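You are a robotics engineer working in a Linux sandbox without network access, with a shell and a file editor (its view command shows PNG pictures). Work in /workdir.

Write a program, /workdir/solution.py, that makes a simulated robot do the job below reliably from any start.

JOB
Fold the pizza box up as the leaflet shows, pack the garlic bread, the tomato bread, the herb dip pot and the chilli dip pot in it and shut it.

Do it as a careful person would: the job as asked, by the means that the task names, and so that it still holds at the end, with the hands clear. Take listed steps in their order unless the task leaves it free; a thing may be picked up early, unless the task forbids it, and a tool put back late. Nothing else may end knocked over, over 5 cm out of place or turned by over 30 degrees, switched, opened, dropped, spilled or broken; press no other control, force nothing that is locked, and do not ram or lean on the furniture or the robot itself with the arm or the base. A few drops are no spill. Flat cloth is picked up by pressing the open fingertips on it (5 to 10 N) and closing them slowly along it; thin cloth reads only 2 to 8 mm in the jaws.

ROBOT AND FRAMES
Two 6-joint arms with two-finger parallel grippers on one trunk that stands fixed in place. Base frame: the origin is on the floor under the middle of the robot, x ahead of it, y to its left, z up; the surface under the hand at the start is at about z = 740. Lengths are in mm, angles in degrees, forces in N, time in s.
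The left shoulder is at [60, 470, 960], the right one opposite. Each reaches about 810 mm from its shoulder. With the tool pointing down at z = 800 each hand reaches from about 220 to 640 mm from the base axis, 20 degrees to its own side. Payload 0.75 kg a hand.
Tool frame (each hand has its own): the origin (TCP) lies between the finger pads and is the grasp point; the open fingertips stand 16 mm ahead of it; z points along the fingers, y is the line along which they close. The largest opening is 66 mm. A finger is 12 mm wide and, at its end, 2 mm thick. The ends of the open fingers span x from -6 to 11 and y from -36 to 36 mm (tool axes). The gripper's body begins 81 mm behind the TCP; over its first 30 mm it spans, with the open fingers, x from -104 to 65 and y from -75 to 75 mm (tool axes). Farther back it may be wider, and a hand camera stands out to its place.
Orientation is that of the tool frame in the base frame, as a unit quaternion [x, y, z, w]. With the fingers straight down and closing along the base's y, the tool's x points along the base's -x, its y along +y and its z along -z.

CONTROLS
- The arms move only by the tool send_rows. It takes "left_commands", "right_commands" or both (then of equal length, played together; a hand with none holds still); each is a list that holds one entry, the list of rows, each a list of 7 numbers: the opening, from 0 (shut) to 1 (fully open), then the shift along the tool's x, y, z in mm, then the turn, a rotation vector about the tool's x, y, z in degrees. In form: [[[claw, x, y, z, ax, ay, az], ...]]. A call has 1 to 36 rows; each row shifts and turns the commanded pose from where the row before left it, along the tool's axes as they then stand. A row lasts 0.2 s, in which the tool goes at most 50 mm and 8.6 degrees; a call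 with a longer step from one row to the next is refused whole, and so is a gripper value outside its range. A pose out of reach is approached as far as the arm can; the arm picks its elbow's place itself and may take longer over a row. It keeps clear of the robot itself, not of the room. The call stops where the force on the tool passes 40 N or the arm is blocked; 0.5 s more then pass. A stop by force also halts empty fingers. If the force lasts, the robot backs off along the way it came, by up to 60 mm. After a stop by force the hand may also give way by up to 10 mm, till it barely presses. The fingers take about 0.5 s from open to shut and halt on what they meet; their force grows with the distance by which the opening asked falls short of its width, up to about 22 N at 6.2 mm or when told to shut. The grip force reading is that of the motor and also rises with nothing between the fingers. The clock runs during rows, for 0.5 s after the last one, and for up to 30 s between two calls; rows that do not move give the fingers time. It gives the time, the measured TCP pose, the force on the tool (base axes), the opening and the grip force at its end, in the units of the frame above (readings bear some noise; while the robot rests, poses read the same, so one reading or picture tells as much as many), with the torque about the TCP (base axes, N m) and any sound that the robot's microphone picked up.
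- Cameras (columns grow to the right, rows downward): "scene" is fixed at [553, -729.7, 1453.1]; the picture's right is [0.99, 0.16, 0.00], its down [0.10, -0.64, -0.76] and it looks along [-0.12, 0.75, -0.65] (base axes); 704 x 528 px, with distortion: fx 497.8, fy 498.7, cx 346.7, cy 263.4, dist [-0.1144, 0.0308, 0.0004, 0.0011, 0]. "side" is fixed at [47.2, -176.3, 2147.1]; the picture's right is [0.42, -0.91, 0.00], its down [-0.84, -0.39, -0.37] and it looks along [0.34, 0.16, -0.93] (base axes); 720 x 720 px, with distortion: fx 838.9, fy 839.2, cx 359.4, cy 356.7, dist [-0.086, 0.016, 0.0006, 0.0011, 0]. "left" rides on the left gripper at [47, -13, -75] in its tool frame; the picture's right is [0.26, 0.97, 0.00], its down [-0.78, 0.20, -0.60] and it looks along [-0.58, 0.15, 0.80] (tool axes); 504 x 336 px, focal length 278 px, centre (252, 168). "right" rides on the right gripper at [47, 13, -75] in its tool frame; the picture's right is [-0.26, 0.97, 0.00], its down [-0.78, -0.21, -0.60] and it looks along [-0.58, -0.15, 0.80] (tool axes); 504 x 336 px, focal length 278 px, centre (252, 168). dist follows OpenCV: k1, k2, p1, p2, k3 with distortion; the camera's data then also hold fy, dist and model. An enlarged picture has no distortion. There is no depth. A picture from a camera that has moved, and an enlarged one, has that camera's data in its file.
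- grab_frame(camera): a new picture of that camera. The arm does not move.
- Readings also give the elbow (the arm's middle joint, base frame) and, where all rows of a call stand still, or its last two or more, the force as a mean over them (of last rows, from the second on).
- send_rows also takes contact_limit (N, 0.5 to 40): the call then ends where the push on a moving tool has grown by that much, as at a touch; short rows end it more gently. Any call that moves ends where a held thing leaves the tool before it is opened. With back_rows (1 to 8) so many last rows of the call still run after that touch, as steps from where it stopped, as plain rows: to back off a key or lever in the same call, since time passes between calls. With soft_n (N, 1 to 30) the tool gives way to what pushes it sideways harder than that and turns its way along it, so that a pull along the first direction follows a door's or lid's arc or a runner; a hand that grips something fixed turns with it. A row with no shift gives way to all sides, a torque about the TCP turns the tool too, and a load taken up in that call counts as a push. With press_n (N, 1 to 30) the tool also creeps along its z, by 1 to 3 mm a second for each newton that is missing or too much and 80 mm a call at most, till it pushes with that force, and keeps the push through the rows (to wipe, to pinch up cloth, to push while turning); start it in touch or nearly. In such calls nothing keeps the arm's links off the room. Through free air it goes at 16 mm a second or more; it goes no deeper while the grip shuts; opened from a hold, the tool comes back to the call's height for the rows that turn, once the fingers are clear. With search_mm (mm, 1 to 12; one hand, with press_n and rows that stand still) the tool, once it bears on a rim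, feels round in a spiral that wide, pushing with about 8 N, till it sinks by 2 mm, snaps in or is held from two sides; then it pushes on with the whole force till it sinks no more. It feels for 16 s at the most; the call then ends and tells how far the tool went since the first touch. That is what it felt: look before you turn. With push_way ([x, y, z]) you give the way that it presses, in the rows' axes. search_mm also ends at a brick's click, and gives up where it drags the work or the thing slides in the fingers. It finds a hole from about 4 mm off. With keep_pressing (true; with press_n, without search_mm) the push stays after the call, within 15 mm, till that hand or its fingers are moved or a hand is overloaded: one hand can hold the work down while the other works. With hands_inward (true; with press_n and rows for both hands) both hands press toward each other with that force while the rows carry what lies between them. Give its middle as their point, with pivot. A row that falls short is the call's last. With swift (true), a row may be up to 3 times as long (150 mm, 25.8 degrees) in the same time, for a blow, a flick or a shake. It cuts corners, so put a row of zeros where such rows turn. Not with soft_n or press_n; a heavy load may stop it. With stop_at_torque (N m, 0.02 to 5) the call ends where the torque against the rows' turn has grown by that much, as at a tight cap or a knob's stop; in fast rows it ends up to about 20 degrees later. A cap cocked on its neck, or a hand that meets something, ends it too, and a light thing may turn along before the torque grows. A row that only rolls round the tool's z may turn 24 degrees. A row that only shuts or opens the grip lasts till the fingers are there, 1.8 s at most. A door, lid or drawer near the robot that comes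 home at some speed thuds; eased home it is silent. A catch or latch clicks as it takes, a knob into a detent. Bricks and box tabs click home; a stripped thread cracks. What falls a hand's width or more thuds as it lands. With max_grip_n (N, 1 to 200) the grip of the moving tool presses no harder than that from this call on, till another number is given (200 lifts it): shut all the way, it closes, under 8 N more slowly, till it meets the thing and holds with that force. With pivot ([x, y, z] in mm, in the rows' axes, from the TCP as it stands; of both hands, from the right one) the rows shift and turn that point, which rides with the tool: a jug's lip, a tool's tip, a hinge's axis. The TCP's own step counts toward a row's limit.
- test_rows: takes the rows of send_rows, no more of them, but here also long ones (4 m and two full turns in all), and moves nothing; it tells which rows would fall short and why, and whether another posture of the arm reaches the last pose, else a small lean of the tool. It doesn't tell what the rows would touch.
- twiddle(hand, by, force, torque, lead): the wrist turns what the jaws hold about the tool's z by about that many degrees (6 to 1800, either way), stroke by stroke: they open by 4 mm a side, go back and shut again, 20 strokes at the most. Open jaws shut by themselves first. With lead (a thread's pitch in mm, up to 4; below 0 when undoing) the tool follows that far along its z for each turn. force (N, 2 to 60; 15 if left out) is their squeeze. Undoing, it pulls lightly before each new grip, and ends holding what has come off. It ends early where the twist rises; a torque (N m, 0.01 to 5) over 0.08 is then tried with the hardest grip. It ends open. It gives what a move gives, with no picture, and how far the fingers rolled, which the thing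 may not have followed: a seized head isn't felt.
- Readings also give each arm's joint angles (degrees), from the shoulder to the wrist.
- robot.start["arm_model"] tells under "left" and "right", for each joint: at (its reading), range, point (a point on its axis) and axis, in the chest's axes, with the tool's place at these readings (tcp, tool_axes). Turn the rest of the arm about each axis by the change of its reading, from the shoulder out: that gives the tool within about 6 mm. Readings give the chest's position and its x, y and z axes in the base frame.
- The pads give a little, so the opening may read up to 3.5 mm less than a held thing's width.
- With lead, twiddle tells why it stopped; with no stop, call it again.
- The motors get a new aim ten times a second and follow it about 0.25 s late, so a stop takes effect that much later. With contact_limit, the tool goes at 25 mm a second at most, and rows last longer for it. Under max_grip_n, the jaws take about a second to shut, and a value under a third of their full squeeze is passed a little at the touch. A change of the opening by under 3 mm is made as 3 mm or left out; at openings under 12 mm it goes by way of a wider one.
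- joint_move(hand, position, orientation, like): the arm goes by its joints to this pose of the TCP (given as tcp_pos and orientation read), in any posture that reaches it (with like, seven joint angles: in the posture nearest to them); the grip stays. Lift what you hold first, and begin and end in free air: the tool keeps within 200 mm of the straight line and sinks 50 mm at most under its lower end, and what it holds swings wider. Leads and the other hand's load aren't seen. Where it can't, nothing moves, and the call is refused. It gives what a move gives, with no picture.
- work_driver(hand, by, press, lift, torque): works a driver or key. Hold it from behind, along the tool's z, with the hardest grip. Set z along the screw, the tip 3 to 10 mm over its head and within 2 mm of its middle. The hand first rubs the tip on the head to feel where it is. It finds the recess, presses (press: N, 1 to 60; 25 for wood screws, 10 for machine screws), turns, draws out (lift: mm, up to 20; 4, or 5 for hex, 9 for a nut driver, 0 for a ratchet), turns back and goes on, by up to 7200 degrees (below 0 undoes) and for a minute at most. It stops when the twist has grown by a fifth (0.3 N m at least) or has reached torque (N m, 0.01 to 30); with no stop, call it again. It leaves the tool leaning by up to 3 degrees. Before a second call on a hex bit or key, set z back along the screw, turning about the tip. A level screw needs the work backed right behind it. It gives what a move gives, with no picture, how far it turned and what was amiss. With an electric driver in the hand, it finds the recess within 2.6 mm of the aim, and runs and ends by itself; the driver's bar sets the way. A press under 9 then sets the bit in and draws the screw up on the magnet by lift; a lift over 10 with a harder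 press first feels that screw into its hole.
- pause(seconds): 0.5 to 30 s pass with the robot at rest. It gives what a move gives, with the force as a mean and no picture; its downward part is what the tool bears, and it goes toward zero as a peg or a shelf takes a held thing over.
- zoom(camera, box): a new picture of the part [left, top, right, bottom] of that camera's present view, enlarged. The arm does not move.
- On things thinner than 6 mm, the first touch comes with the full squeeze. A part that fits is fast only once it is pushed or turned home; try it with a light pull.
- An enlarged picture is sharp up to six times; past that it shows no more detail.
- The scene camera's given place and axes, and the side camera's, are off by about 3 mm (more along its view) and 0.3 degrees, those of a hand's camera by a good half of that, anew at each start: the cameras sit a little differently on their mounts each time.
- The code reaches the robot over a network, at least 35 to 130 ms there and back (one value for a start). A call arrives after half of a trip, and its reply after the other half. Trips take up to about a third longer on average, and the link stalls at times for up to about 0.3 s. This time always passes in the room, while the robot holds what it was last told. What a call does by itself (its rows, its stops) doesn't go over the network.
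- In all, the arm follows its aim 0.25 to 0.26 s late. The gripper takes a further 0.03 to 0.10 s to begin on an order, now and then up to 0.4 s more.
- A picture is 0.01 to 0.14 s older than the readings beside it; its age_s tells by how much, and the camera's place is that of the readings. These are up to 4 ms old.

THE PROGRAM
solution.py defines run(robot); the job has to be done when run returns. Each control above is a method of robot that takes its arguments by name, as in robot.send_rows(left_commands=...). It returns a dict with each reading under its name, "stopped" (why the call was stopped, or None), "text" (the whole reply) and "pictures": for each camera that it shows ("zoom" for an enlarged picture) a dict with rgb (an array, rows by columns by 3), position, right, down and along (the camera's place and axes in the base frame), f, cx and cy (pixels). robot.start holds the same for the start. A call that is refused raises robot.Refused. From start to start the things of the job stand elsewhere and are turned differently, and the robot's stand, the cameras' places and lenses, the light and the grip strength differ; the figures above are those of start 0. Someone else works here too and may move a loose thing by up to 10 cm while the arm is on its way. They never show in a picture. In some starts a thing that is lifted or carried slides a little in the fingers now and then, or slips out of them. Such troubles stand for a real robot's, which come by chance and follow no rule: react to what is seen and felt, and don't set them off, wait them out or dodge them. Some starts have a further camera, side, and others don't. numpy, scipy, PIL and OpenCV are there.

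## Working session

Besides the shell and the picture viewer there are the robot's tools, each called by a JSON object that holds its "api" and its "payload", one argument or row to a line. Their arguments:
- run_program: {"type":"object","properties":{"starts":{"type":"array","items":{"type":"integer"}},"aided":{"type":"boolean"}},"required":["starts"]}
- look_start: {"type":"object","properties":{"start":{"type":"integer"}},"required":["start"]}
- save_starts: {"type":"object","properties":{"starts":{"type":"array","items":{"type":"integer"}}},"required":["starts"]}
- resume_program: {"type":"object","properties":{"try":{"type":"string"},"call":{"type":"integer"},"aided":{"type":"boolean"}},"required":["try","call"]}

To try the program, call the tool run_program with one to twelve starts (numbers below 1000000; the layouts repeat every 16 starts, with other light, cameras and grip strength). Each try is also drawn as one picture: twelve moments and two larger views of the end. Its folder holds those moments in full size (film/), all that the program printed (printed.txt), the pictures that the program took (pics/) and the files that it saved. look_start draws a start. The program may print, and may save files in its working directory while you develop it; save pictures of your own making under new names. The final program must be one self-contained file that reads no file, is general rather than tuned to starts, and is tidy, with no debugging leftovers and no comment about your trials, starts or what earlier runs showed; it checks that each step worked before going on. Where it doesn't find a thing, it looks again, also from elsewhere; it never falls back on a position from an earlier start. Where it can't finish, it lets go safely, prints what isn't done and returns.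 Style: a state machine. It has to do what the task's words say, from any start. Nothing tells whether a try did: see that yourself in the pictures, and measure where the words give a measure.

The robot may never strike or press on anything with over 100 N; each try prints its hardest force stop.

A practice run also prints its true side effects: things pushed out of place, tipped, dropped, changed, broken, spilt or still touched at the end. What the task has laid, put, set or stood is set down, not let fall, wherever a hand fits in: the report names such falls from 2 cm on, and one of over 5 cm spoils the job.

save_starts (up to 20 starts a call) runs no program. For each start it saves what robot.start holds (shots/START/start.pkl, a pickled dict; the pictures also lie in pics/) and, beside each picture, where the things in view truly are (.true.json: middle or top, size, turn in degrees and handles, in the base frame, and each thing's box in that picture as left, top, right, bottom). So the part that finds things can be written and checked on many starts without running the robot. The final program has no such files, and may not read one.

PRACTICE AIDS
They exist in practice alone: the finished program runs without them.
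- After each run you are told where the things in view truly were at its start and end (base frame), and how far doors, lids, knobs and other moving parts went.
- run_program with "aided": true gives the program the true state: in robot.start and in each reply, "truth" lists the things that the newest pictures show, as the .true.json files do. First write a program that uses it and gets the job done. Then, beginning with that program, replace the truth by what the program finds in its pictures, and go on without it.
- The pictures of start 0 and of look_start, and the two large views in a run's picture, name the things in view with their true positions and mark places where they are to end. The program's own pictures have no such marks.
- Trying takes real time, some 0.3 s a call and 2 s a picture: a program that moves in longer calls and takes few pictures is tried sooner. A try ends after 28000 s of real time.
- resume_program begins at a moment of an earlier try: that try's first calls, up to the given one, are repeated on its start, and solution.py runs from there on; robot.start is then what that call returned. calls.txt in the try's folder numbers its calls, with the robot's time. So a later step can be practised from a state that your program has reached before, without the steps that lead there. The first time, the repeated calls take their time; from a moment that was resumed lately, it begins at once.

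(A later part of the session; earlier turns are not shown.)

```bash
cd /workdir && cat src/m_job.py dev/dev.py; tail -3 solution.py
```

```text
# ------------------------------------------------------------------- the job

# The hand's turn about the vertical, its pitch and roll, and the camera's distance from the blank.
CALIBRATION_VIEWS = [(-135, 30, 0, 330), (-95, 15, 25, 290), (-60, 25, -15, 340), (-10, 0, 0, 280),
                     (0, 25, 20, 330), (50, 15, -25, 280), (95, 25, 10, 340), (135, 35, -10, 300)]
WALLS = ("near wall", "far wall")
EARS = ("near front ear", "far front ear", "near back ear", "far back ear")
# The states in their order, each with what it achieves and how often it may be entered.
STATES = {"survey": ("finding the blank", 4), "find_things": ("finding the breads and pots", 3),
          "raise_walls": ("raising the side walls", 20), "fold_ears": ("folding the ears in", 10),
          "raise_front": ("raising the front wall", 10), "lock_front": ("locking the inner wall", 5),
          "raise_lid": ("raising back wall and lid", 6), "fold_wings": ("folding wings and flap", 20),
          "pack": ("packing", 14), "shut": ("shutting the lid", 6), "check": ("the last check", 4)}


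class Job(Folder):
    """The states. Each makes one move, sees how it went and returns the next state."""

    def __init__(self, robot):
        super().__init__(robot)
        self.views = []
        self.packed = {}
        self.carrying = None
        self.tries = Counter()

    def calibration_shots(self, arm):
        shots, obstacles = [], self.obstacles(arm, None)
        for spin, pitch, roll, distance in CALIBRATION_VIEWS:
            R = turn(Z, (spin - 42) * arm.side) @ axes(X) @ turn(Y, pitch) @ turn(X, roll * arm.side)
            sight = R @ unit(vec(-0.45, 0.15 * arm.side, 0.8))
            p = self.box.P(0, 70 if arm is self.left else -170, 0) - distance * sight + R @ vec(-47, 0, 91)
            p = vec(min(p[0], 520), p[1], max(p[2], TABLE + 110))
            for _ in range(20):
                q = arm.solve(p, R)
                if q is not None and q[2] > 0.6 and self.clearance(arm, q, OPEN, obstacles) > 15:
                    self.swing(arm, At(p, R, OPEN))
                    shots.append(arm.shot())
                    break
                p = p + 20 * unit(vec(330, 200 * arm.side, TABLE + 220) - p)
        self.park(arm)
        return shots

    def survey(self):
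        """Finds the blank, and learns from pictures of it where the hands truly are."""
        for arm in self.rig.arms:
            arm.resync()
        self.rig.play({arm: arm.sweep(arm.aim, self.home_joints(arm), OPEN) for arm in self.rig.arms})
        views = [self.scene_view()]
        for arm in self.rig.arms:
            self.face(arm, vec(430, 60 + 60 * arm.side, TABLE), -arm.side * Y, 420)
            views.append(arm.view())
            views[-1].doubt = vec(20, 20, 10)
            self.park(arm)
        self.box = search_blank(views)
        seen = track(views[:1], self.box, 15, {})
        if seen.count > 100:
            self.box = seen.box
        DEBUG_SURVEY(self, seen)
        self.views = []
        for arm in self.rig.arms:
            shots = self.calibration_shots(arm)
            if arm.calibrate(shots, self.box) < 5:
                raise Trouble(f"the pictures of the {arm.name} hand do not agree on the blank")
            self.views += [arm.in_room(*shot) for shot in shots]
        x = fit_camera(views[0], self.box, self.box.origin, (10, 6, 4, 3), (6, 0.5))[0]
        self.scene = self.scene.moved(x, self.box.origin)
        self.views.append(views[0].moved(x, self.box.origin))
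        before = self.box
        self.inspect(self.left, 15)
        if np.abs(self.box.points() - before.points()).max() > 5:
            raise Trouble("the blank has been moved")
        return "find_things"

    def find_things(self):
        """Looks over both ends of the table for the breads, the pots and what stands in the way."""
        for arm, y in ((self.left, 420), (self.right, -270)):
            for x, spin in ((400, 70), (520, 0), (560, -50)):
                self.face(arm, vec(x, y, TABLE), turn(Z, spin * arm.side) @ X, 380)
                self.views.append(arm.view())
            self.park(arm)
        found = []
        for pair in (("garlic bread", "tomato bread"), ("herb dip pot", "chilli dip pot")):
            for name in pair:
                found.append(max((search_thing(self.views, self.box, name, vec(500, y), 330, found) for y in (330, -160)),
                                 key=lambda thing: thing.score))
            found[-2:] = [thing._replace(name=name) for name, thing in
                          zip(pair, sorted(found[-2:], key=lambda thing: redness(self.views, thing)))]
        self.room.things = {thing.name: thing for thing in found if thing.score > 0.5}
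        for view in self.views:
            self.room.carve(view, self.box)
        self.room.build()
        DEBUG_ROOM(self, found)
        if len(self.room.things) < len(THINGS):
            raise Trouble("not all breads and pots are to be seen")
        self.views = []
        return "raise_walls"

    def raise_walls(self):
        """Leaflet, step 2. The walls give way as the ears are folded, and are then set upright again."""
        eared = self.box[EARS[-1]] > 45
        name = next((name for name in WALLS if self.box[name] < 86 - 2 * self.tries[name, eared]), None)
        if name is None:
            return "raise_front" if eared else "fold_ears"
        if self.box[name] < 11:
            self.pry(self.left, name)
        elif self.box[name] < 42:
            self.bend(self.left, name, 15 if self.box[name] < 30 else 30, 2, 55)
        elif eared:
            self.tries[name, eared] += 1
            self.bend(self.left, name, 12, 4, 88)
        else:
            self.press_over(self.left, name, 152 + 6 * self.tries[name, eared], "floor from behind")
            self.unsure.update({ear: (-14, 8) for ear in EARS if PANELS[ear][0] == name})
            self.tries[name, eared] += 1
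        self.inspect(self.left, 25)
        return "raise_walls"

    def fold_ears(self):
        """Leaflet, step 3."""
        name = next((name for name in EARS if self.box[name] < 62), None)
        if name is None:
            return "raise_walls"
        try:
            self.arrange([self.ear_move(self.left, name)[0], self.hold_move("lid's end")], 72)
            arm, hold = self.left, "lid's end"
        except NoRoom:
            arm, hold = self.right, "front"
        self.turn_ear(arm, name, hold)
        self.inspect(arm, 10, (0, -20, 10))
        return "fold_ears"

    def raise_front(self):
        """Leaflet, step 4."""
        if self.box["front wall"] > 32:
            return "lock_front"
        if self.box["front wall"] + self.box["wall top"] + self.box["inner wall"] < 11:
            self.pry(self.left, "inner wall")
            self.unsure.update({"inner wall": (13, 10), "wall top": (5, 2)})
        else:
            self.lift_front()
        self.inspect(self.left)
        return "raise_front"

    def lock_front(self):
        """Leaflet, step 5."""
        if min(self.box["near wall"], self.box["far wall"]) < 76:
            return "raise_walls"
        self.roll_front()
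        clicked = self.press_tabs_home()
        self.inspect(self.left)
        self.locked = clicked or self.box["front wall"] + self.box["wall top"] + self.box["inner wall"] > 255
        if not self.locked:
            raise Trouble("the tabs have not clicked home")
        self.press_down(vec(0, 93, 51), X, 30, 16, 2)
        self.box = self.box.folded({"front wall": 89, "wall top": 88, "inner wall": 93})
        return "raise_lid"

    def raise_lid(self):
        """Leaflet, step 6."""
        if self.box["flap"] < 12:
            self.pry(self.right, "flap", "floor from the front")
            self.inspect(self.right)
            return "raise_lid"
        self.lift_lid()
        self.inspect(self.right, 15)
        return "fold_wings"

    def fold_wings(self):
        """Leaflet, step 7."""
        name = next((name for name in ("flap", "near wing", "far wing") if self.box[name] < 89), None)
        if name is None:
            self.release()
            self.park(self.left)
            self.inspect(self.right, 15)
            if self.box["back wall"] + self.box["lid"] > 18:
                return "pack"
            self.prop_lid()
        elif self.box[name] < 11:
            self.pry(self.right, name, "lid")
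        elif self.box[name] < 45:
            self.bend(self.right, name, 30, 0, 58, "lid", 22)
        else:
            self.press_over(self.right, name, 160 if self.box[name] < 75 else 168, "lid")
        self.inspect(self.right)
        return "fold_wings"

    def packing_move(self, arm, name):
        """Taking a thing from where it was last seen and setting it in its place."""
        thing, slot = self.room.things[name], vec(*THINGS[name][1], CARD + 0.5)

        def way(posture, box):
            yaw, lean, s = posture
            now = self.room.things[name]
            along = turn(Z, yaw + (now.yaw if now.is_bread else 0)) @ X
            pick, put = (At(p + 5 * Z + corner_lift(R) + 8 * R[:, 2] * [1, 1, 0], R, gap) for p, R, gap in (
                (now.p + self.floor_under(now, box) * Z, axes(along, lean * along), OPEN),
                (box.P(*slot), box.B @ axes(s * Y, lean * s * Y), 60)))
            return [put, put._replace(p=put.p + 70 * Z), pick, pick._replace(p=pick.p + 70 * Z)]

        return Move(arm, [(0.5 * abs(lean), (yaw, lean, s)) for yaw in ((0, 180) if thing.is_bread else range(0, 360, 30))
                          for lean in (0, 10, -10, 18, -18, 26, -26, 34, -34, 42, -42) for s in (1, -1)], way, 4, name)

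    @staticmethod
    def floor_under(thing, box):
        return CARD if np.abs((thing.p - box.origin) @ box.B).max() < 90 else 0

    def find_thing(self, arm, name, reach):
        """Looks for a thing near where it was, from where the hand now is. Tells whether it was seen."""
        others = [thing for thing in {**self.room.things, **self.packed}.values() if thing.name != name]
        before = self.room.things[name]
        seen = search_thing([arm.view()], self.box, name, before.p, reach, others)
        DEBUG_THING(self, seen)
        if seen.score > 0.45:
            self.room.things[name] = seen._replace(yaw=before.yaw + (seen.yaw - before.yaw + 90) % 180 - 90)
        return seen.score > 0.45

    def pack(self):
        """Sets the next thing in the box."""
        name = next((name for name in THINGS if name not in self.packed), None)
        if name is None:
            return "shut"
        arm = self.left if self.room.things[name].is_bread else self.right
        self.release()
        self.park(self.other(arm))
        thing = self.room.things[name]
        self.face(arm, thing.p, unit((thing.p - arm.shoulder) * [1, 1, 0]), 300)
        if not self.find_thing(arm, name, 130):
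            raise Trouble(f"the {name} is not where it was")
        move = self.packing_move(arm, name)
        self.arrange([move], 95)
        self.park(self.other(arm))
        posture = self.posture_for(move)
        before = self.room.things[name]
        self.swing(arm, move.way(posture, self.box)[3])
        if not self.find_thing(arm, name, 30) or np.linalg.norm(self.room.things[name].p - before.p) > 20:
            return "pack"
        put, over_put, pick, over_pick = move.way(posture, self.box)
        arm.move(pick._replace(p=pick.p + 24 * Z))
        arm.settle()
        arm.move(pick, step=6)
        arm.grip(0, 3, max_grip_n=4 if thing.is_bread else 12)
        width = arm.width()
        DEBUG_W(arm, True)
        if not 34 < width < 58:
            raise Trouble(f"the fingers have missed the {name}")
        arm.move(At(pick.p + 30 * Z), step=10, max_grip_n=5.5 if thing.is_bread else 14)
        self.carrying = self.room.things.pop(name)
        try:
            self.swing(arm, over_put._replace(gap=0), 75)
            arm.move(At(put.p + 15 * Z), step=12)
            arm.settle()
            arm.move(At(put.p), step=4)
        finally:
            self.room.things[name] = self.carrying._replace(x=arm.pose()[0][0], y=arm.pose()[0][1], yaw=self.box.yaw + 90)
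        DEBUG_W(arm, True)
        arm.grip(width + 10, 3)
        arm.move(At(over_put.p), max_grip_n=200)
        self.face(arm, self.box.P(*THINGS[name][1], 20), -arm.side * self.box.V, 260)
        self.look(arm, 10)
        if self.find_thing(arm, name, 30):
            self.packed[name] = self.room.things.pop(name)
        return "pack"

    def shut(self):
        """Leaflet, step 8."""
        if self.box["back wall"] + self.box["lid"] < 120:
            self.bring_lid_over()
        self.press_lid_shut()
        self.park(self.right)
        self.inspect(self.left, 20)
        return "check" if self.box["back wall"] + self.box["lid"] > 174 else "shut"

    def check(self):
        """Draws the hands clear."""
        self.park(self.left)
        self.park(self.right)
        return "done"

    def recover(self):
        self.back_off()
        if self.room.edge is not None:
            self.find_box_again()


def run(robot):
    job, state, entered = Job(robot), "survey", Counter()
    state = DEBUG_START(job)
    while state != "done":
        entered[state] += 1
        if entered[state] > STATES[state][1]:
            print("Not done:", ", ".join(STATES[name][0] for name in list(STATES)[list(STATES).index(state):]))
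            return
        DEBUG_STATE(job, state)
        try:
            state = getattr(job, state)()
        except (Trouble, robot.Refused) as trouble:
            print(f"While {STATES[state][0]}: {trouble}")
            DEBUG_TROUBLE(job)
            try:
                job.recover()
            except (Trouble, robot.Refused) as trouble:
                print(f"While drawing back: {trouble}")
    print("The box is folded, packed and shut.")

# development helpers, appended after the src modules
import pickle, os, time, glob, sys, types, traceback
np.set_printoptions(precision=1, suppress=True, linewidth=200)
DEV = dict(stop=None, resume=None, max_trouble=3, until=None)
class _Halt(BaseException): pass
import builtins
_log = open('log.txt', 'w')
def print(*a, **k):
    s = ' '.join(map(str, a)); _log.write(s + '\n'); _log.flush()
    if s.startswith(('While', 'Not done', 'The box', 'HALT')): builtins.print(s[:200])
def DEBUG(*a):
    if a: print(*a)
_call = Rig.call
def _logged(self, control, **kw):
    r = _call(self, control, **kw)
    self.n = getattr(self, 'n', 0) + 1
    if r.get('pictures') and 'truth' in r: self.tr = {t['name']: t for t in r['truth']}
    if r.get('stopped'): print('  STOP', self.n, r['stopped'][:150])
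    for l in r['text'].split('\n'):
        if 'heard' in l.lower() or 'short' in l.lower(): print('  >>', self.n, l[:150])
    return r
Rig.call = _logged
SHORT = {'base': 'tip', 'near wall': 'nW', 'far wall': 'fW', 'near front ear': 'nFE', 'far front ear': 'fFE', 'near back ear': 'nBE', 'far back ear': 'fBE', 'front wall': 'FW', 'wall top': 'WT', 'inner wall': 'IW', 'back wall': 'BW', 'lid': 'lid', 'near wing': 'nWg', 'far wing': 'fWg', 'flap': 'flap'}
def _true(rig):
    T = getattr(rig, 'tr', {}); out = {}
    for name in NAMES:
        k = 'pizza box ' + name.replace('near wall', 'right side').replace('far wall', 'left side').replace('near', 'right').replace('far', 'left').replace('wing', 'lid wing').replace('flap', 'lid flap')
        if k in T and 'now' in T[k]: out[name] = T[k]['now']
    b = T.get('pizza box')
    if b: out['base'] = b['tilt']; out['pose'] = vec(*b['centre'][:2], b['yaw'] % 360 - 180)
    return out
def _plain(v): return dict(rgb=v.rgb, p=v.p, R=v.R, f=v.f, c=v.c, dist=v.dist, doubt=v.doubt)
_view = Arm.view
def _keep(self):
    self.last = _view(self); return self.last
Arm.view = _keep
def DEBUG_LOOK(job, arm, seen, leeway, views=None):
    T = _true(job.rig); b = seen.box; n = job.rig.n
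    pickle.dump(dict(views=[_plain(v) for v in views or [arm.last]], before=job.box.state, leeway=leeway, unsure=job.unsure, after=b.state, true=T), open(f'look_{n:04d}.pkl', 'wb'))
    show = [k for k in NAMES if k in job.unsure or (k in T and abs(T[k] - b[k]) > (12 if 'ear' in k else 5) and not (job.locked and k in ('wall top', 'inner wall')))]
    print(f"  look {n} {arm.name[0] if arm else '*'} {seen.share:.2f}/{seen.count}", b.state[:3], 'err', (b.state[:3] - T['pose']) if 'pose' in T else '',
          ' '.join(f"{SHORT[k]} {b[k]:.0f}" + (f"/{T[k]:.0f}" if k in T else '') for k in show))
_w = []
def DEBUG_W(arm, end=False):
    _w.append(round(arm.width(), 1))
    if end: print('   w', *_w); _w.clear()
def DEBUG_MISS(job, arm): print('   miss', (arm.pose()[0] - arm.aimed()[0]) @ job.box.B, 'F', arm.read('contact_force') @ job.box.B)
def snap(job, P, half=170, cam='side'):
    rig = job.rig; v = View(DEV['pics0'][cam]); q = v.project(np.array(P, float)); w, h = v.size
    r = half * v.f[0] / np.linalg.norm(P - v.p)
    return rig.call('zoom', camera=cam, box=[int(max(0, q[0] - r * w / h)), int(max(0, q[1] - r)), int(min(w, q[0] + r * w / h)), int(min(h, q[1] + r))])
def DEBUG_SNAP(job, tag):
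    if not hasattr(job.rig, 'tr'): return
    T = {}
    for cam in ('side', 'scene'): snap(job, job.box.P(0, -50, 80), 190, cam); T.update(_true(job.rig))
    print('  snap', job.rig.n, tag, T.get('pose'), ' '.join(f"{SHORT[k]} {T[k]:.0f}" for k in NAMES if k in T and 'ear' not in k))
def tell(job, tag, arm=None, at=(0, 60, 30), half=150, cams=('side',)):
    T = {}
    for cam in cams: snap(job, job.box.P(*at), half, cam); T.update(_true(job.rig))
    s = f"{job.rig.n} {tag} {T.get('pose')} " + ' '.join(f"{SHORT[k]} {T[k]:.0f}" for k in NAMES if k in T and abs(T[k]) > 0.6)
    if arm: s += f" | p{(arm.pose()[0] - job.box.origin) @ job.box.B} d{(arm.pose()[0] - arm.aimed()[0]) @ job.box.B} w{arm.width()} F{(arm.read('contact_force') @ job.box.B).round()}"
    print(s)
def DEBUG_TELL(job, *a, **k):
    if hasattr(job.rig, 'tr'): tell(job, *a, **k)
def DEBUG_SURVEY(job, seen): print('survey', job.box.state[:3], seen.share, seen.count, _true(job.rig).get('pose'))
def DEBUG_ROOM(job, found):
    print('edge', job.room.edge, *[f"{t.name[:4]} {t.x:.0f},{t.y:.0f},{t.yaw:.0f} s{t.score:.2f};" for t in found])
    pickle.dump(([_plain(v) for v in job.views], job.box.state), open('survey.pkl', 'wb'))
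    h = (job.room.distance < 0).sum(2); cv2.imwrite('room.png', cv2.resize(cv2.applyColorMap((h * 6).astype(np.uint8), cv2.COLORMAP_JET)[::-1, ::-1], None, fx=4, fy=4, interpolation=0))
def DEBUG_THING(job, t):
    T = getattr(job.rig, 'tr', {}).get(t.name)
    pickle.dump(dict(views=[_plain(a.last) for a in job.rig.arms], box=job.box.state, seen=tuple(t), true=T), open(f'thing_{job.rig.n:04d}.pkl', 'wb'))
    print(f"  thing {job.rig.n} {t.name[:4]} {t.x:.0f},{t.y:.0f},{t.yaw:.0f} s{t.score:.2f}", T and (T['centre'], T['yaw'], T['tilt']))
def _reg():
    m = types.ModuleType('devmod'); sys.modules['devmod'] = m
    for k, v in list(globals().items()):
        if isinstance(v, type) and v.__module__ in (__name__, 'devmod', 'builtins') and k in ('Job', 'Folder', 'Worker', 'Rig', 'Arm', 'View', 'Box', 'Room', 'Thing'): v.__module__ = 'devmod'; setattr(m, k, v)
def DEBUG_START(job):
    DEV['t0'] = time.time(); DEV['troubles'] = 0
    if DEV['resume']:
        _reg(); robot = DEV['robot']; run, n = DEV['resume']
        old, state, DEV['pics0'] = pickle.load(open(glob.glob(f'/workdir/runs/{run}*/state_{n}.pkl')[0], 'rb'))
        job.__dict__.update(old.__dict__); job.rig.robot, job.rig.reading = robot, robot.start
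        r = Room(); job.room.x, job.room.y, job.room.z = r.x, r.y, r.z
        if 'exp' in DEV: DEV['exp'](job); raise _Halt
        return state
    DEV['pics0'] = {k: v for k, v in job.rig.robot.start['pictures'].items() if k in ('side', 'scene')}
    return 'survey'
def DEBUG_STATE(job, state):
    rig = job.rig; n = getattr(rig, 'n', 0)
    if n and state != 'find_things':
        _reg(); robot, rig.robot = rig.robot, None
        keep = [a.__dict__.pop('last', None) for a in rig.arms]; big = {k: job.room.__dict__.pop(k) for k in 'xyz'}
        job.room.distance = job.room.distance.astype(np.float32); sc = job.scene; job.scene = sc.placed(sc.p, sc.R)
        for k in ('rgb', 'smooth', 'light', 'warm', 'hidden', 'card', 'table', 'evidence'): job.scene.__dict__.pop(k, None)
        pickle.dump((job, state, DEV['pics0']), open(f'state_{n}.pkl', 'wb')); rig.robot = robot; job.room.__dict__.update(big)
        for a, k in zip(rig.arms, keep): a.last = k
    print(f"== {state} @{n} t={rig.reading['time_s']:.0f} real={time.time() - DEV['t0']:.0f}", flush=True)
    if state == DEV['until']: raise _Halt
def DEBUG_TROUBLE(job):
    print('   at', ' < '.join(f.name for f in traceback.extract_tb(sys.exc_info()[2])[:0:-1]))
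    try: DEBUG_SNAP(job, 'trouble')
    except Exception as e: print(e)
    DEV['troubles'] += 1
    if DEV['troubles'] > DEV['max_trouble']: raise _Halt
_run = run
def run(robot):
    DEV['robot'] = robot
    if DEV['resume']: Job.__init__ = lambda self, robot: None
    try: _run(robot)
    except _Halt: print('HALT')
    except Exception: print(traceback.format_exc()); raise
    except _Halt: print('HALT')
    except Exception: print(traceback.format_exc()); raise
DEV.update(until='pack', max_trouble=0)
```

{"api": "run_program", "payload": {
  "starts": [0,3,6],
  "aided": true
}}

```text
start 0: the program ran to its end; ended at 763 s after 345 calls; force stops 1, the hardest at 40 N; side effects: pizza is still touched; pizza front is still touched; pizza inner is still touched; picture: runs/072_start0/film.png
truly, at the start (base frame, mm): pizza box middle [421.0, 93.0, 741.0], turned 170.0 degrees; garlic bread middle [545.0, 350.0, 750.0], turned -57.0 degrees; pizza box inside top [421.0, 91.0, 743.0], turned 170.0 degrees; tomato bread middle [670.0, 433.0, 750.0], turned -63.0 degrees; herb dip pot middle [491.0, -306.0, 751.0], turned -114.0 degrees; chilli dip pot middle [623.0, -308.0, 751.0], turned -76.0 degrees; pizza box right front ear middle [328.0, 233.0, 741.0], turned to -0.0 degrees (shut 90.0, open 0.0); pizza box front wall middle [441.0, 212.0, 741.0], turned to -0.0 degrees (shut 90.0, open 0.0); pizza box wall top middle [446.0, 239.0, 741.0], turned to -0.0 degrees (shut 90.0, open 0.0); pizza box inner wall middle [450.0, 265.0, 741.0], turned to 0.0 degrees (shut 90.0, open 0.0); pizza box right side middle [307.0, 112.0, 741.0], turned to 0.0 degrees (shut 90.0, open 0.0); pizza box lid middle [382.0, -140.0, 741.0], turned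 to 0.0 degrees (shut 90.0, open 0.0); pizza box right lid wing middle [277.0, -126.0, 741.0], turned to 0.0 degrees (shut 90.0, open 0.0); pizza box back wall middle [401.0, -26.0, 741.0], turned to -0.0 degrees (shut 90.0, open 0.0); pizza box right back ear middle [287.0, -7.0, 741.0], turned to 0.0 degrees (shut 90.0, open 0.0); pizza box lid flap middle [364.0, -250.0, 741.0], turned to 0.0 degrees (shut 90.0, open 0.0)
truly, at the end (base frame, mm): pizza box middle [379.0, 109.0, 741.0], turned 178.0 degrees; garlic bread middle [545.0, 350.0, 750.0], turned -57.0 degrees; pizza box inside top [379.0, 107.0, 743.0], turned 178.0 degrees; tomato bread middle [670.0, 433.0, 750.0], turned -63.0 degrees; herb dip pot middle [491.0, -306.0, 751.0], turned -114.0 degrees; chilli dip pot middle [623.0, -308.0, 751.0], turned -76.0 degrees; pizza box inner wall middle [381.0, 192.0, 767.0], turned to 70.8 degrees (shut 90.0, open 0.0); pizza box front wall middle [381.0, 206.0, 766.0], turned to 88.7 degrees (shut 90.0, open 0.0); pizza box wall top middle [381.0, 203.0, 790.0], turned to 90.7 degrees (shut 90.0, open 0.0); pizza box back wall middle [376.0, -12.0, 741.0], turned to 0.2 degrees (shut 90.0, open 0.0); pizza box left front ear middle [444.0, 201.0, 766.0], turned to 89.5 degrees (shut 90.0, open 0.0); pizza box right front ear middle [319.0, 204.0, 766.0], turned to 89.5 degrees (shut 90.0, open 0.0); pizza box right back ear middle [312.0, 17.0, 766.0], turned to 88.5 degrees (shut 90.0, open 0.0); pizza box left back ear middle [441.0, 14.0, 766.0], turned to 89.5 degrees (shut 90.0, open 0.0); pizza box right side middle [287.0, 111.0, 766.0], turned to 89.7 degrees (shut 90.0, open 0.0); pizza box left side middle [470.0, 107.0, 766.0], turned to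 89.6 degrees (shut 90.0, open 0.0)
truly, parts that move: pizza box right front ear turns from 90 (shut) to 0 (open) degrees: -0 at the start, -32.1 to 155 on the way, 89.5 at the end; pizza box front wall turns from 90 (shut) to 0 (open) degrees: -0 at the start, -0.3 to 88.7 on the way, 88.7 at the end; pizza box wall top turns from 90 (shut) to 0 (open) degrees: -0 at the start, -0 to 93.6 on the way, 90.7 at the end; pizza box inner wall turns from 90 (shut) to 0 (open) degrees: 0 at the start, 0 to 70.8 on the way, 70.8 at the end; pizza box right side turns from 90 (shut) to 0 (open) degrees: 0 at the start, 0 to 147.7 on the way, 89.7 at the end; pizza box lid turns from 90 (shut) to 0 (open) degrees: 0 at the start, -0.2 to 0 on the way, -0.1 at the end; pizza box right lid wing turns from 90 (shut) to 0 (open) degrees: 0 at the start, 0 to 0.2 on the way, 0.2 at the end; pizza box back wall turns from 90 (shut) to 0 (open) degrees: -0 at the start, -0.2 to 0.4 on the way, 0.2 at the end
While locking the inner wall: the inner wall has not gone in
HALT

start 3: the program ran to its end; ended at 151 s after 80 calls; force stops 0; side effects: pizza lid is still touched; pizza right dust is still touched; pizza left dust is still touched; picture: runs/072_start3/film.png
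truly, at the start (base frame, mm): pizza box middle [485.0, 182.0, 741.0], turned -176.0 degrees; garlic bread middle [350.0, 481.0, 750.0], turned -114.0 degrees; pizza box inside top [486.0, 181.0, 743.0], turned -176.0 degrees; tomato bread middle [637.0, 473.0, 750.0], turned -93.0 degrees; herb dip pot middle [395.0, -296.0, 751.0], turned -83.0 degrees; chilli dip pot middle [642.0, -185.0, 751.0], turned -112.0 degrees; pizza box right lid wing middle [396.0, -64.0, 741.0], turned to 0.0 degrees (shut 90.0, open 0.0); pizza box right back ear middle [378.0, 54.0, 741.0], turned to 0.0 degrees (shut 90.0, open 0.0); pizza box lid middle [502.0, -54.0, 741.0], turned to 0.0 degrees (shut 90.0, open 0.0); pizza box lid flap middle [509.0, -164.0, 741.0], turned to 0.0 degrees (shut 90.0, open 0.0); pizza box back wall middle [494.0, 62.0, 741.0], turned to -0.0 degrees (shut 90.0, open 0.0); pizza box right front ear middle [362.0, 296.0, 741.0], turned to -0.0 degrees (shut 90.0, open 0.0); pizza box right side middle [370.0, 174.0, 741.0], turned to 0.0 degrees (shut 90.0, open 0.0); pizza box left lid wing middle [607.0, -49.0, 741.0], turned to 0.0 degrees (shut 90.0, open 0.0); pizza box front wall middle [477.0, 303.0, 741.0], turned to -0.0 degrees (shut 90.0, open 0.0); pizza box wall top middle [475.0, 330.0, 741.0], turned to -0.0 degrees (shut 90.0, open 0.0)
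truly, at the end (base frame, mm): pizza box middle [379.0, 141.0, 800.0], turned 68.0 degrees; garlic bread middle [350.0, 481.0, 750.0], turned -114.0 degrees; pizza box inside top [378.0, 141.0, 802.0], turned 68.0 degrees; tomato bread middle [637.0, 473.0, 750.0], turned -93.0 degrees; herb dip pot middle [395.0, -296.0, 751.0], turned -83.0 degrees; chilli dip pot middle [642.0, -185.0, 751.0], turned -112.0 degrees; pizza box right side middle [424.0, 247.0, 801.0], turned to 6.1 degrees (shut 90.0, open 0.0); pizza box right back ear middle [320.0, 291.0, 841.0], turned to 0.1 degrees (shut 90.0, open 0.0); pizza box right front ear middle [531.0, 203.0, 761.0], turned to 0.8 degrees (shut 90.0, open 0.0); pump barrel middle [405.0, -492.0, 794.0], turned -90.0 degrees; pump plunger middle [405.0, -438.0, 811.0], turned -90.0 degrees; pump barrel middle [405.0, -382.0, 794.0], turned -90.0 degrees; pump plunger middle [405.0, -548.0, 811.0], turned -90.0 degrees; pizza box back wall middle [273.0, 185.0, 832.0], turned to -19.7 degrees (shut 90.0, open 0.0); pizza box right lid wing middle [204.0, 329.0, 834.0], turned to -0.6 degrees (shut 90.0, open 0.0); pizza box front wall middle [485.0, 97.0, 761.0], turned to 2.8 degrees (shut 90.0, open 0.0)
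truly, parts that move: pizza box right lid wing turns from 90 (shut) to 0 (open) degrees: 0 at the start, -0.6 to 0 on the way, -0.6 at the end; pizza box right back ear turns from 90 (shut) to 0 (open) degrees: 0 at the start, 0 to 0.1 on the way, 0.1 at the end; pizza box lid turns from 90 (shut) to 0 (open) degrees: 0 at the start, 0 to 0 on the way, 0 at the end; pizza box lid flap turns from 90 (shut) to 0 (open) degrees: 0 at the start, 0 to 0 on the way, 0 at the end; pizza box back wall turns from 90 (shut) to 0 (open) degrees: -0 at the start, -19.7 to 0.1 on the way, -19.7 at the end; pizza box right front ear turns from 90 (shut) to 0 (open) degrees: -0 at the start, -0 to 0.8 on the way, 0.8 at the end; pizza box right side turns from 90 (shut) to 0 (open) degrees: 0 at the start, 0 to 25.4 on the way, 6.1 at the end; pizza box left lid wing turns from 90 (shut) to 0 (open) degrees: 0 at the start, 0 to 0 on the way, 0 at the end
While raising the side walls: the box does not look as expected
HALT

start 6: the program ran to its end; ended at 774 s after 339 calls; force stops 0; side effects: pizza is still touched; pizza front is still touched; pizza inner is still touched; picture: runs/072_start6/film.png
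truly, at the start (base frame, mm): pizza box middle [474.0, 84.0, 741.0], turned 155.0 degrees; garlic bread middle [414.0, 384.0, 750.0], turned -88.0 degrees; pizza box inside top [474.0, 83.0, 743.0], turned 155.0 degrees; tomato bread middle [621.0, 368.0, 750.0], turned -78.0 degrees; herb dip pot middle [651.0, -157.0, 751.0], turned -111.0 degrees; chilli dip pot middle [659.0, -254.0, 751.0], turned -135.0 degrees; pizza box right front ear middle [420.0, 244.0, 741.0], turned to -0.0 degrees (shut 90.0, open 0.0); pizza box wall top middle [536.0, 219.0, 741.0], turned to -0.0 degrees (shut 90.0, open 0.0); pump plunger middle [455.0, -548.0, 811.0], turned -90.0 degrees; pizza box inner wall middle [547.0, 244.0, 741.0], turned to 0.0 degrees (shut 90.0, open 0.0); pizza box front wall middle [525.0, 194.0, 741.0], turned to -0.0 degrees (shut 90.0, open 0.0); drip tray middle [410.0, -735.0, 749.0], turned -88.0 degrees; pizza box right side middle [369.0, 133.0, 741.0], turned to 0.0 degrees (shut 90.0, open 0.0); pump barrel middle [455.0, -492.0, 794.0], turned -90.0 degrees; pizza box left front ear middle [630.0, 147.0, 741.0], turned to -0.0 degrees (shut 90.0, open 0.0); pump plunger middle [455.0, -438.0, 811.0], turned -90.0 degrees
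truly, at the end (base frame, mm): pizza box middle [404.0, 52.0, 741.0], turned -180.0 degrees; garlic bread middle [414.0, 384.0, 750.0], turned -88.0 degrees; pizza box inside top [404.0, 51.0, 743.0], turned -180.0 degrees; tomato bread middle [621.0, 368.0, 750.0], turned -78.0 degrees; herb dip pot middle [651.0, -157.0, 751.0], turned -111.0 degrees; chilli dip pot middle [659.0, -254.0, 751.0], turned -135.0 degrees; pizza box inner wall middle [403.0, 137.0, 768.0], turned to 87.1 degrees (shut 90.0, open 0.0); pizza box front wall middle [403.0, 149.0, 766.0], turned to 88.7 degrees (shut 90.0, open 0.0); pizza box wall top middle [403.0, 146.0, 790.0], turned to 80.0 degrees (shut 90.0, open 0.0); pizza box back wall middle [404.0, -69.0, 742.0], turned to 0.3 degrees (shut 90.0, open 0.0); pizza box right front ear middle [341.0, 145.0, 766.0], turned to 89.5 degrees (shut 90.0, open 0.0); pizza box left front ear middle [466.0, 146.0, 766.0], turned to 89.5 degrees (shut 90.0, open 0.0); pizza box right back ear middle [339.0, -42.0, 765.0], turned to 87.6 degrees (shut 90.0, open 0.0); pizza box left back ear middle [469.0, -41.0, 766.0], turned to 89.3 degrees (shut 90.0, open 0.0); pizza box right side middle [312.0, 52.0, 766.0], turned to 90.0 degrees (shut 90.0, open 0.0); pizza box left side middle [496.0, 53.0, 766.0], turned to 88.7 degrees (shut 90.0, open 0.0)
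truly, parts that move: pizza box right front ear turns from 90 (shut) to 0 (open) degrees: -0 at the start, -51.4 to 152.1 on the way, 89.5 at the end; pizza box wall top turns from 90 (shut) to 0 (open) degrees: -0 at the start, -0.1 to 97.4 on the way, 80 at the end; pizza box inner wall turns from 90 (shut) to 0 (open) degrees: 0 at the start, -0.1 to 87.1 on the way, 87.1 at the end; pizza box front wall turns from 90 (shut) to 0 (open) degrees: -0 at the start, -0.4 to 88.7 on the way, 88.7 at the end; pizza box right side turns from 90 (shut) to 0 (open) degrees: 0 at the start, 0 to 152.6 on the way, 90 at the end; pizza box left front ear turns from 90 (shut) to 0 (open) degrees: -0 at the start, -23.4 to 152.8 on the way, 89.5 at the end; pizza box lid flap turns from 90 (shut) to 0 (open) degrees: 0 at the start, 0 to 0.4 on the way, 0.4 at the end; pizza box lid turns from 90 (shut) to 0 (open) degrees: 0 at the start, -0.2 to 2.2 on the way, -0.1 at the end
While locking the inner wall: the inner wall has not gone in
HALT
```

```bash
cd /workdir && for k in 0 3 6; do echo "#### $k"; cat runs/072_start$k/log.txt; done
```

```text
#### 0
== survey @0 t=0 real=0
survey [423.3  94.6  -9.7] 0.9827586206896551 228 [421.  93. -10.]
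left calib [1.2 1.1 0.9 2.  1.2 1.1 0.5 1.6] [ 0.  -0.1  0.  -1.2  0.6  2.4  6.2  6.2 -0.5  1.2 -1.1  0.   0.   1.  -0.6 -0.1 -0.5  0.1 -0.1  0.   0. ] [ 1.3 -0.6 -0.5]
right calib [1.5 1.1 1.  1.5 1.5 2.1 2.  1. ] [ 0.5  0.2  0.4 -4.1  1.1  3.7  3.9 10.6 -0.1 -0.2  0.5  0.   0.   1.6 -0.1 -0.2  0.2  1.1  0.2 -0.1  0. ] [-1.3 -0.7  3.5]
  look 46 l 0.96/206 [424.1  94.3  -9.7] err [3.1 1.3 0.3] 
== find_things @46 t=88 real=50
edge 265.0 garl 549,352,31 s0.79; toma 676,435,27 s0.71; herb 492,-303,0 s0.85; chil 622,-304,0 s0.82;
== raise_walls @60 t=117 real=72
slide [424.1  94.3  -9.7] to [395. 125.   0.]
  look 62 l 1.00/47 [423.3  94.6  -9.6] err [2.3 1.6 0.4] 
  look 66 r 1.00/44 [421.7  96.   -9.6] err [0.7 3.  0.4] 
  look 74 l 0.98/201 [403.5 125.1  -0.8] err [3.5 2.1 0.2] 
  look 76 l 0.92/33 [403.5 126.7  -0.4] err [3.5 3.7 0.6] 
   w 58.8 58.5 57.4 48.4 44.8 44.8
  look 92 l 0.97/201 [411.5 123.2   0.1] err [3.5 2.2 0.1] nW 18/19
== raise_walls @92 t=187 real=112
  look 94 l 0.91/32 [411.5 124.8   0.6] err [3.5 3.8 0.6] 
   w 4.8
  look 104 l 0.95/202 [432.7 125.4  -1. ] err [ 3.7  2.4 -0. ] nW 50/48
== raise_walls @104 t=217 real=128
slide [432.7 125.4  -1. ] to [395. 125.   0.]
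  look 106 l 0.94/51 [432.5 125.2  -1. ] err [3.5 2.2 0. ] 
  look 112 l 0.96/192 [403.2 129.    0.9] err [ 3.2  2.  -0.1] 
  look 117 l 0.95/36 [403.5 130.    1.5] err [3.5 3.  0.5] 
   miss [-1.9 -0.6  4.9] F [-5.5  2.4 19.4]
  look 125 l 0.98/190 [403.3 128.9   0.9] err [ 3.3  1.9 -0.1] nW 88/87 nFE -13/-14 nBE -14/-14
== raise_walls @125 t=270 real=157
  look 129 l 0.93/71 [402.7 127.7   0.9] err [ 2.7  0.7 -0.1] 
  STOP 140 stopped in row 2 (left hand): the force on the tool passed its limit at 40 N (the readings are from after the stop); the commanded pose is now the mea
   w 60.2 59.9 58.8 51.5
  look 146 l 0.96/222 [399.3 129.    1.3] err [3.3 2.  0.3] fW 15
== raise_walls @146 t=306 real=175
  look 148 l 0.84/56 [397.5 130.1   1.1] err [1.5 3.1 0.1] 
   w 13.2
  look 158 l 0.89/179 [355.5 132.1   2.7] err [ 3.5  2.1 -0.3] fW 28/28
== raise_walls @158 t=336 real=191
  look 160 l 0.95/57 [354.4 131.    2.8] err [ 2.4  1.  -0.2] 
   w 7.0
  look 171 l 0.87/185 [332.3 128.9   6. ] err [ 4.3  2.9 -0. ] fW 51/48
== raise_walls @171 t=355 real=202
slide [332.3 128.9   6. ] to [375. 125.   0.]
  look 173 l 0.93/38 [331.3 129.6   6.1] err [3.3 3.6 0.1] 
  look 177 r 0.91/41 [329.8 130.5   6. ] err [1.8 4.5 0. ] 
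  look 185 l 0.96/215 [370.3 123.    1.3] err [3.3 2.  0.3] 
  look 190 l 0.93/57 [370.  124.1   1.1] err [3.  3.1 0.1] 
   miss [9.4 3.9 0.9] F [ 9.7 -1.3 10.9]
  look 198 l 0.88/177 [369.9 123.3   1.4] err [ 3.9  2.3 -0.6] fW 86/85 fFE -8 fBE -10/-9
== raise_walls @198 t=421 real=238
== fold_ears @198 t=421 real=238
   posture left 6 0
  look 204 l 0.84/21 [369.4 124.    1.6] err [3.4 3.  0.6] 
  look 215 l 0.91/161 [368.9 122.    1.4] err [2.9 1.  0.4] nW 80/81 nFE 91/92
== fold_ears @215 t=465 real=264
  look 217 l 0.82/56 [369.7 121.5   1.3] err [3.7 0.5 0.3] 
  look 225 l 0.92/169 [369.1 122.5   1.4] err [2.1 2.5 0.4] fW 81 fFE 88/91
== fold_ears @225 t=494 real=282
   posture left 7 0
  look 227 l 0.80/60 [369.1 123.1   1.2] err [2.1 3.1 0.2] 
  look 236 l 0.92/155 [369.3 122.3   1.4] err [3.3 2.3 0.4] nW 77/79 nBE 94
== fold_ears @236 t=524 real=302
slide [369.3 122.3   1.4] to [375. 230.   0.]
  look 240 l 0.93/56 [368.8 123.5   1.5] err [1.8 3.5 0.5] 
  look 246 l 0.97/197 [376.5 220.1   0.4] err [4.5 2.1 0.4] 
  look 251 l 0.90/72 [374.7 220.3   0.4] err [2.7 2.3 0.4] 
  look 262 l 0.93/142 [375.8 219.8   0.4] err [3.8 1.8 0.4] fW 80 fBE 91
== fold_ears @262 t=589 real=340
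== raise_walls @262 t=589 real=340
  look 266 l 0.70/21 [374.5 220.3   0.4] err [2.5 2.3 0.4] 
   w 3.6
  look 276 l 0.94/186 [377.3 224.    0.9] err [ 4.3  2.  -0.1] nW 89/88
== raise_walls @276 t=624 real=357
  look 278 l 0.97/60 [375.5 222.7   1.1] err [2.5 0.7 0.1] 
   w 3.9
  look 290 l 0.93/184 [371.8 224.3   1.6] err [ 4.8  2.3 -0.4] fW 87/86
== raise_walls @290 t=646 real=369
== raise_front @290 t=646 real=369
  look 292 l 0.97/33 [372.  225.2   1.7] err [ 5.   3.2 -0.3] 
   w 59.9 59.6 56.3 52.4 47.6 47.6
  look 306 l 0.96/140 [334.3 237.2  -5.5] err [ 4.3  3.2 -0.5] WT 6/4 IW 10/11
== raise_front @306 t=674 real=385
slide [334.3 237.2  -5.5] to [375. 110.   0.]
  look 308 l 0.98/44 [333.4 237.1  -5.4] err [ 3.4  3.1 -0.4] 
  look 312 r 0.94/31 [332.3 237.9  -5.6] err [ 2.3  3.9 -0.6] 
  look 320 l 0.97/178 [381.5 111.5  -1.4] err [ 3.5  1.5 -0.4] 
  look 325 l 0.96/26 [382.3 113.2  -1.4] err [ 3.3  3.2 -0.4] 
   w 2.8
  look 335 l 0.88/114 [382.4 111.   -1.5] err [ 3.4  2.  -0.5] FW 47 WT 10/7 IW 11/14
== raise_front @335 t=747 real=433
== lock_front @335 t=747 real=433
  look 337 l 0.96/26 [382.3 112.   -1.3] err [ 3.3  3.  -0.3] 
341 rolled [379. 109.  -2.] nW 90 fW 90 nFE 90 fFE 90 nBE 88 fBE 90 FW 88 WT 94 IW 58 | p[ 0.3 89.6 19.8] d[0.3 4.5 0.3] w32.2 F[ 1. -0.  3.]
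343 squeezed [379. 109.  -2.] nW 90 fW 90 nFE 90 fFE 90 nBE 88 fBE 90 FW 89 WT 91 IW 71 | p[-0.9 89.7 19.2] d[-0.9 -2.3  3.2] w19.3 F[ 1. -2. -3.]
While locking the inner wall: the inner wall has not gone in
   at roll_front < lock_front
  snap 345 trouble [379. 109.  -2.] tip 0 fW 90 FW 89 WT 91 IW 71 BW 0
HALT
#### 3
== survey @0 t=0 real=0
survey [487.5 184.5   3.8] 0.9855072463768116 204 [485. 182.   4.]
left calib [1.  1.3 1.1 1.2 1.4 2.3 0.5 2.3] [ 0.7 -0.2  0.  -2.6 -0.9 -4.  -0.6  7.1 -1.5  0.9 -0.8 -0.3 -0.1  0.  -0.2  0.1 -0.1  0.2 -0.1  0.1 -0. ] [ 1.9  0.6 -2.5]
right calib [0.4 0.6 0.8 1.2 1.1 1.4 0.8] [-1.4 -0.1 -0.1  3.8  0.3 -1.6  1.4  3.9 -1.2 -0.5 -0.4 -0.8 -0.2  0.  -0.4 -0.6  0.4  0.5 -0.   0.  -0. ] [ 0.3  1.  -1.7]
  look 46 l 0.97/209 [488.  184.9   3.8] err [ 3.   2.9 -0.2] 
== find_things @46 t=87 real=47
edge 265.0 garl 354,484,157 s0.82; toma 640,476,-2 s0.77; herb 396,-292,0 s0.93; chil 643,-182,0 s0.77;
== raise_walls @60 t=115 real=71
   posture left 11 0
  look 62 l 0.94/48 [487.5 183.6   4.1] err [2.5 1.6 0.1] 
   w 60.9 60.5 59.1 40.9 15.7 15.7
  look 78 l 0.05/7 [427.2 106.5   6.3] err [ 48.2 -34.5 118.3] tip 0/19 nW 40/6 BW 0/-20
While raising the side walls: the box does not look as expected
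   at look < inspect < raise_walls
  snap 80 trouble [ 379.  141. -112.] tip 19 FW 3 BW -20
HALT
#### 6
== survey @0 t=0 real=0
survey [483.9  86.  -24.7] 0.9548022598870056 169 [474.  84. -25.]
left calib [0.9 1.5 1.1 1.3 1.  1.  1.5 1. ] [-0.  -0.1  0.   0.6  1.6  2.5 15.5  1.6 -2.9  0.3 -0.4 -0.8 -0.2 -0.4 -0.1 -0.3 -0.4  0.2 -0.1  0.   0. ] [-2.5  1.8  2. ]
right calib [0.6 0.8 1.2 1.9 1.4 1.3 0.9 1.5] [ 1.8 -0.1  0.1 -6.2  0.1  0.5  9.4  8.1 -2.9  0.8 -0.3 -0.6 -0.1  0.7  0.3 -0.3  0.6  1.1  0.  -0.1  0. ] [-1.2 -1.2  1.9]
  look 46 l 0.95/202 [484.   86.3 -24.7] err [10.   2.3  0.3] 
== find_things @46 t=88 real=51
edge 325.0 garl 424,388,2 s0.76; toma 630,372,12 s0.75; herb 662,-154,0 s0.82; chil 668,-251,0 s0.80;
== raise_walls @60 t=118 real=74
slide [484.   86.3 -24.7] to [424.  95.   0.]
  look 62 l 1.00/37 [483.4  85.9 -24.7] err [9.4 1.9 0.3] 
  look 66 r 0.98/46 [483.7  86.8 -24.7] err [9.7 2.8 0.3] 
  look 74 l 0.96/213 [456.  100.3  -7.7] err [10.   1.3  0.3] 
slide [456.  100.3  -7.7] to [424.  95.   0.]
  look 76 l 0.93/56 [456.1  99.4  -7.7] err [10.1  0.4  0.3] 
  look 80 r 1.00/41 [455.6 101.   -7.6] err [9.6 2.  0.4] 
  look 88 l 0.95/199 [442.9  99.3  -4.6] err [10.9  1.3  0.4] 
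   posture left 11 0
  look 90 l 0.90/38 [442.6  98.8  -4.3] err [10.6  0.8  0.7] 
   w 63.4 62.8 61.6 56.0 44.5 44.5
  look 106 l 0.95/203 [452.6  95.8  -4.6] err [10.6  1.8  0.4] nW 22/22
== raise_walls @106 t=215 real=130
  look 108 l 0.91/41 [452.7  95.8  -4.2] err [10.7  1.8  0.8] 
   w 2.0
  look 117 l 0.97/200 [466.7  95.4  -5.7] err [10.7  1.4  0.3] nW 58/57
== raise_walls @117 t=245 real=145
  look 122 l 0.94/49 [467.1  95.5  -5.2] err [11.1  1.5  0.8] 
   miss [-4.3  0.2  2.8] F [-8.1  3.5 19.6]
  look 130 l 0.96/187 [466.7  96.1  -5.6] err [10.7  1.1  0.4] nW 90/90 nFE -24/-25 nBE -24/-25
== raise_walls @130 t=284 real=165
slide [466.7  96.1  -5.6] to [424. 125.   0.]
  look 134 l 0.96/43 [467.3  95.2  -5.4] err [10.3  0.2  0.6] 
  look 138 r 1.00/46 [466.4  96.4  -5.6] err [9.4 1.4 0.4] 
  look 146 l 0.92/219 [434.1 119.8  -1.3] err [10.1  0.8 -0.3] 
   posture left 7 0
  look 148 l 0.97/75 [434.4 119.1  -1.3] err [10.4  0.1 -0.3] 
   w 59.9 59.6 58.5 23.8 23.8
  look 163 l 0.93/211 [435.9 120.5  -1.2] err [ 9.9  1.5 -0.2] fW 11/11
== raise_walls @163 t=354 real=202
   posture left 6 0
  look 165 l 0.89/62 [435.8 120.6  -1.1] err [ 9.8  1.6 -0.1] 
   w 58.7 58.1 56.5 52.2 43.9 43.9
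  look 181 l 0.93/201 [428.2 122.4   0.1] err [10.2  1.4  0.1] fW 30/28
== raise_walls @181 t=382 real=216
  look 183 l 0.86/57 [427.  123.   -0.3] err [ 9.   2.  -0.3] 
   w 2.0
  look 192 l 0.91/180 [408.6 122.5   2. ] err [10.6  1.5  0. ] fW 58/57
== raise_walls @192 t=407 real=228
slide [408.6 122.5   2. ] to [424. 110.   0.]
  look 194 l 0.94/48 [408.6 121.6   2.1] err [10.6  0.6  0.1] 
  look 200 l 0.90/193 [426.2 110.4   0.6] err [10.2  1.4 -0.4] 
  look 205 l 0.91/58 [427.2 110.8   0.4] err [10.2  0.8 -0.6] 
   miss [8.3 1.6 0.7] F [12.2 -4.9 10. ]
  look 213 l 0.88/172 [425.6 111.4   0.9] err [10.6  1.4 -0.1] fW 86/85 fFE -9 fBE -10/-9
== raise_walls @213 t=459 real=255
== fold_ears @213 t=459 real=255
  look 219 l 0.62/20 [425.3 110.6   1.1] err [10.3  0.6  0.1] 
  look 227 l 0.86/162 [424.6 110.5   1.2] err [10.6  0.5  0.2] nW 82/82 nFE 90/89
== fold_ears @227 t=502 real=279
  look 229 l 0.87/65 [425.3 109.6   1. ] err [11.3 -0.4 -0. ] 
  look 238 l 0.89/173 [425.1 111.    1.1] err [10.1  1.   0.1] fW 79 fFE 88/90
== fold_ears @238 t=531 real=297
  look 240 l 0.87/61 [426.2 109.2   0.9] err [11.2 -0.8 -0.1] 
  look 248 l 0.91/156 [425.  110.9   1.1] err [10.   0.9  0.1] nW 81/79 nBE 89
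== fold_ears @248 t=560 real=319
   posture left 5 26
  look 250 l 0.90/43 [425.1 110.5   1. ] err [10.1  0.5 -0. ] 
  look 261 l 0.94/148 [425.  111.    1.1] err [10.   1.   0.1] fW 73 fBE 90
== fold_ears @261 t=598 real=343
== raise_walls @261 t=598 real=343
  look 265 l 0.62/25 [424.2 110.4   0.9] err [ 9.2  0.4 -0.1] 
   w 3.4
  look 274 l 0.93/183 [426.8 111.    0.8] err [10.8  1.  -0.2] nW 91/89
== raise_walls @274 t=632 real=359
  look 276 l 0.88/43 [427.2 110.7   0.8] err [11.2  0.7 -0.2] 
   w 4.0
  look 286 l 0.95/189 [422.5 111.9   1.4] err [10.5  1.9  0.4] fW 87/86
== raise_walls @286 t=660 real=373
== raise_front @286 t=660 real=373
  look 288 l 0.97/31 [422.2 111.5   1.3] err [10.2  1.5  0.3] 
   w 59.9 59.6 58.7 51.7 48.4 48.4
  look 304 l 0.91/164 [423.8 109.4   1.3] err [10.8  1.4  0.3] WT 6/7 IW 11/9
== raise_front @304 t=690 real=391
slide [423.8 109.4   1.3] to [409.  50.   0.]
  look 306 l 0.90/37 [424.  107.5   1.4] err [11.  -0.5  0.4] 
  look 312 l 0.93/170 [414.2  53.2   0.4] err [10.2  1.2  0.4] 
  look 317 l 0.96/25 [414.2  54.2   0.4] err [10.2  1.2  0.4] 
   w 2.3
  look 329 l 0.83/110 [414.1  53.6   0.4] err [10.1  1.6  0.4] FW 48 WT 10/9 IW 11/12
== raise_front @329 t=757 real=431
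== lock_front @329 t=757 real=431
  look 331 l 1.00/26 [413.   53.9   0.5] err [9.  1.9 0.5] 
335 rolled [404.  52.   0.] nW 90 fW 90 nFE 90 fFE 90 nBE 88 fBE 89 FW 89 WT 97 IW 61 | p[-2.9 91.3 16. ] d[-2.9  6.2 -3.4] w32.6 F[-3. -0.  6.]
337 squeezed [404.  52.   0.] nW 90 fW 89 nFE 90 fFE 90 nBE 88 fBE 89 FW 89 WT 80 IW 86 | p[-3.3 90.1 16.3] d[-3.3 -1.9  0.3] w16.9 F[ 1. -2. -4.]
While locking the inner wall: the inner wall has not gone in
   at roll_front < lock_front
  snap 339 trouble [404.  52.   0.] tip 0 fW 89 FW 89 WT 80 IW 87 BW 0
HALT
```

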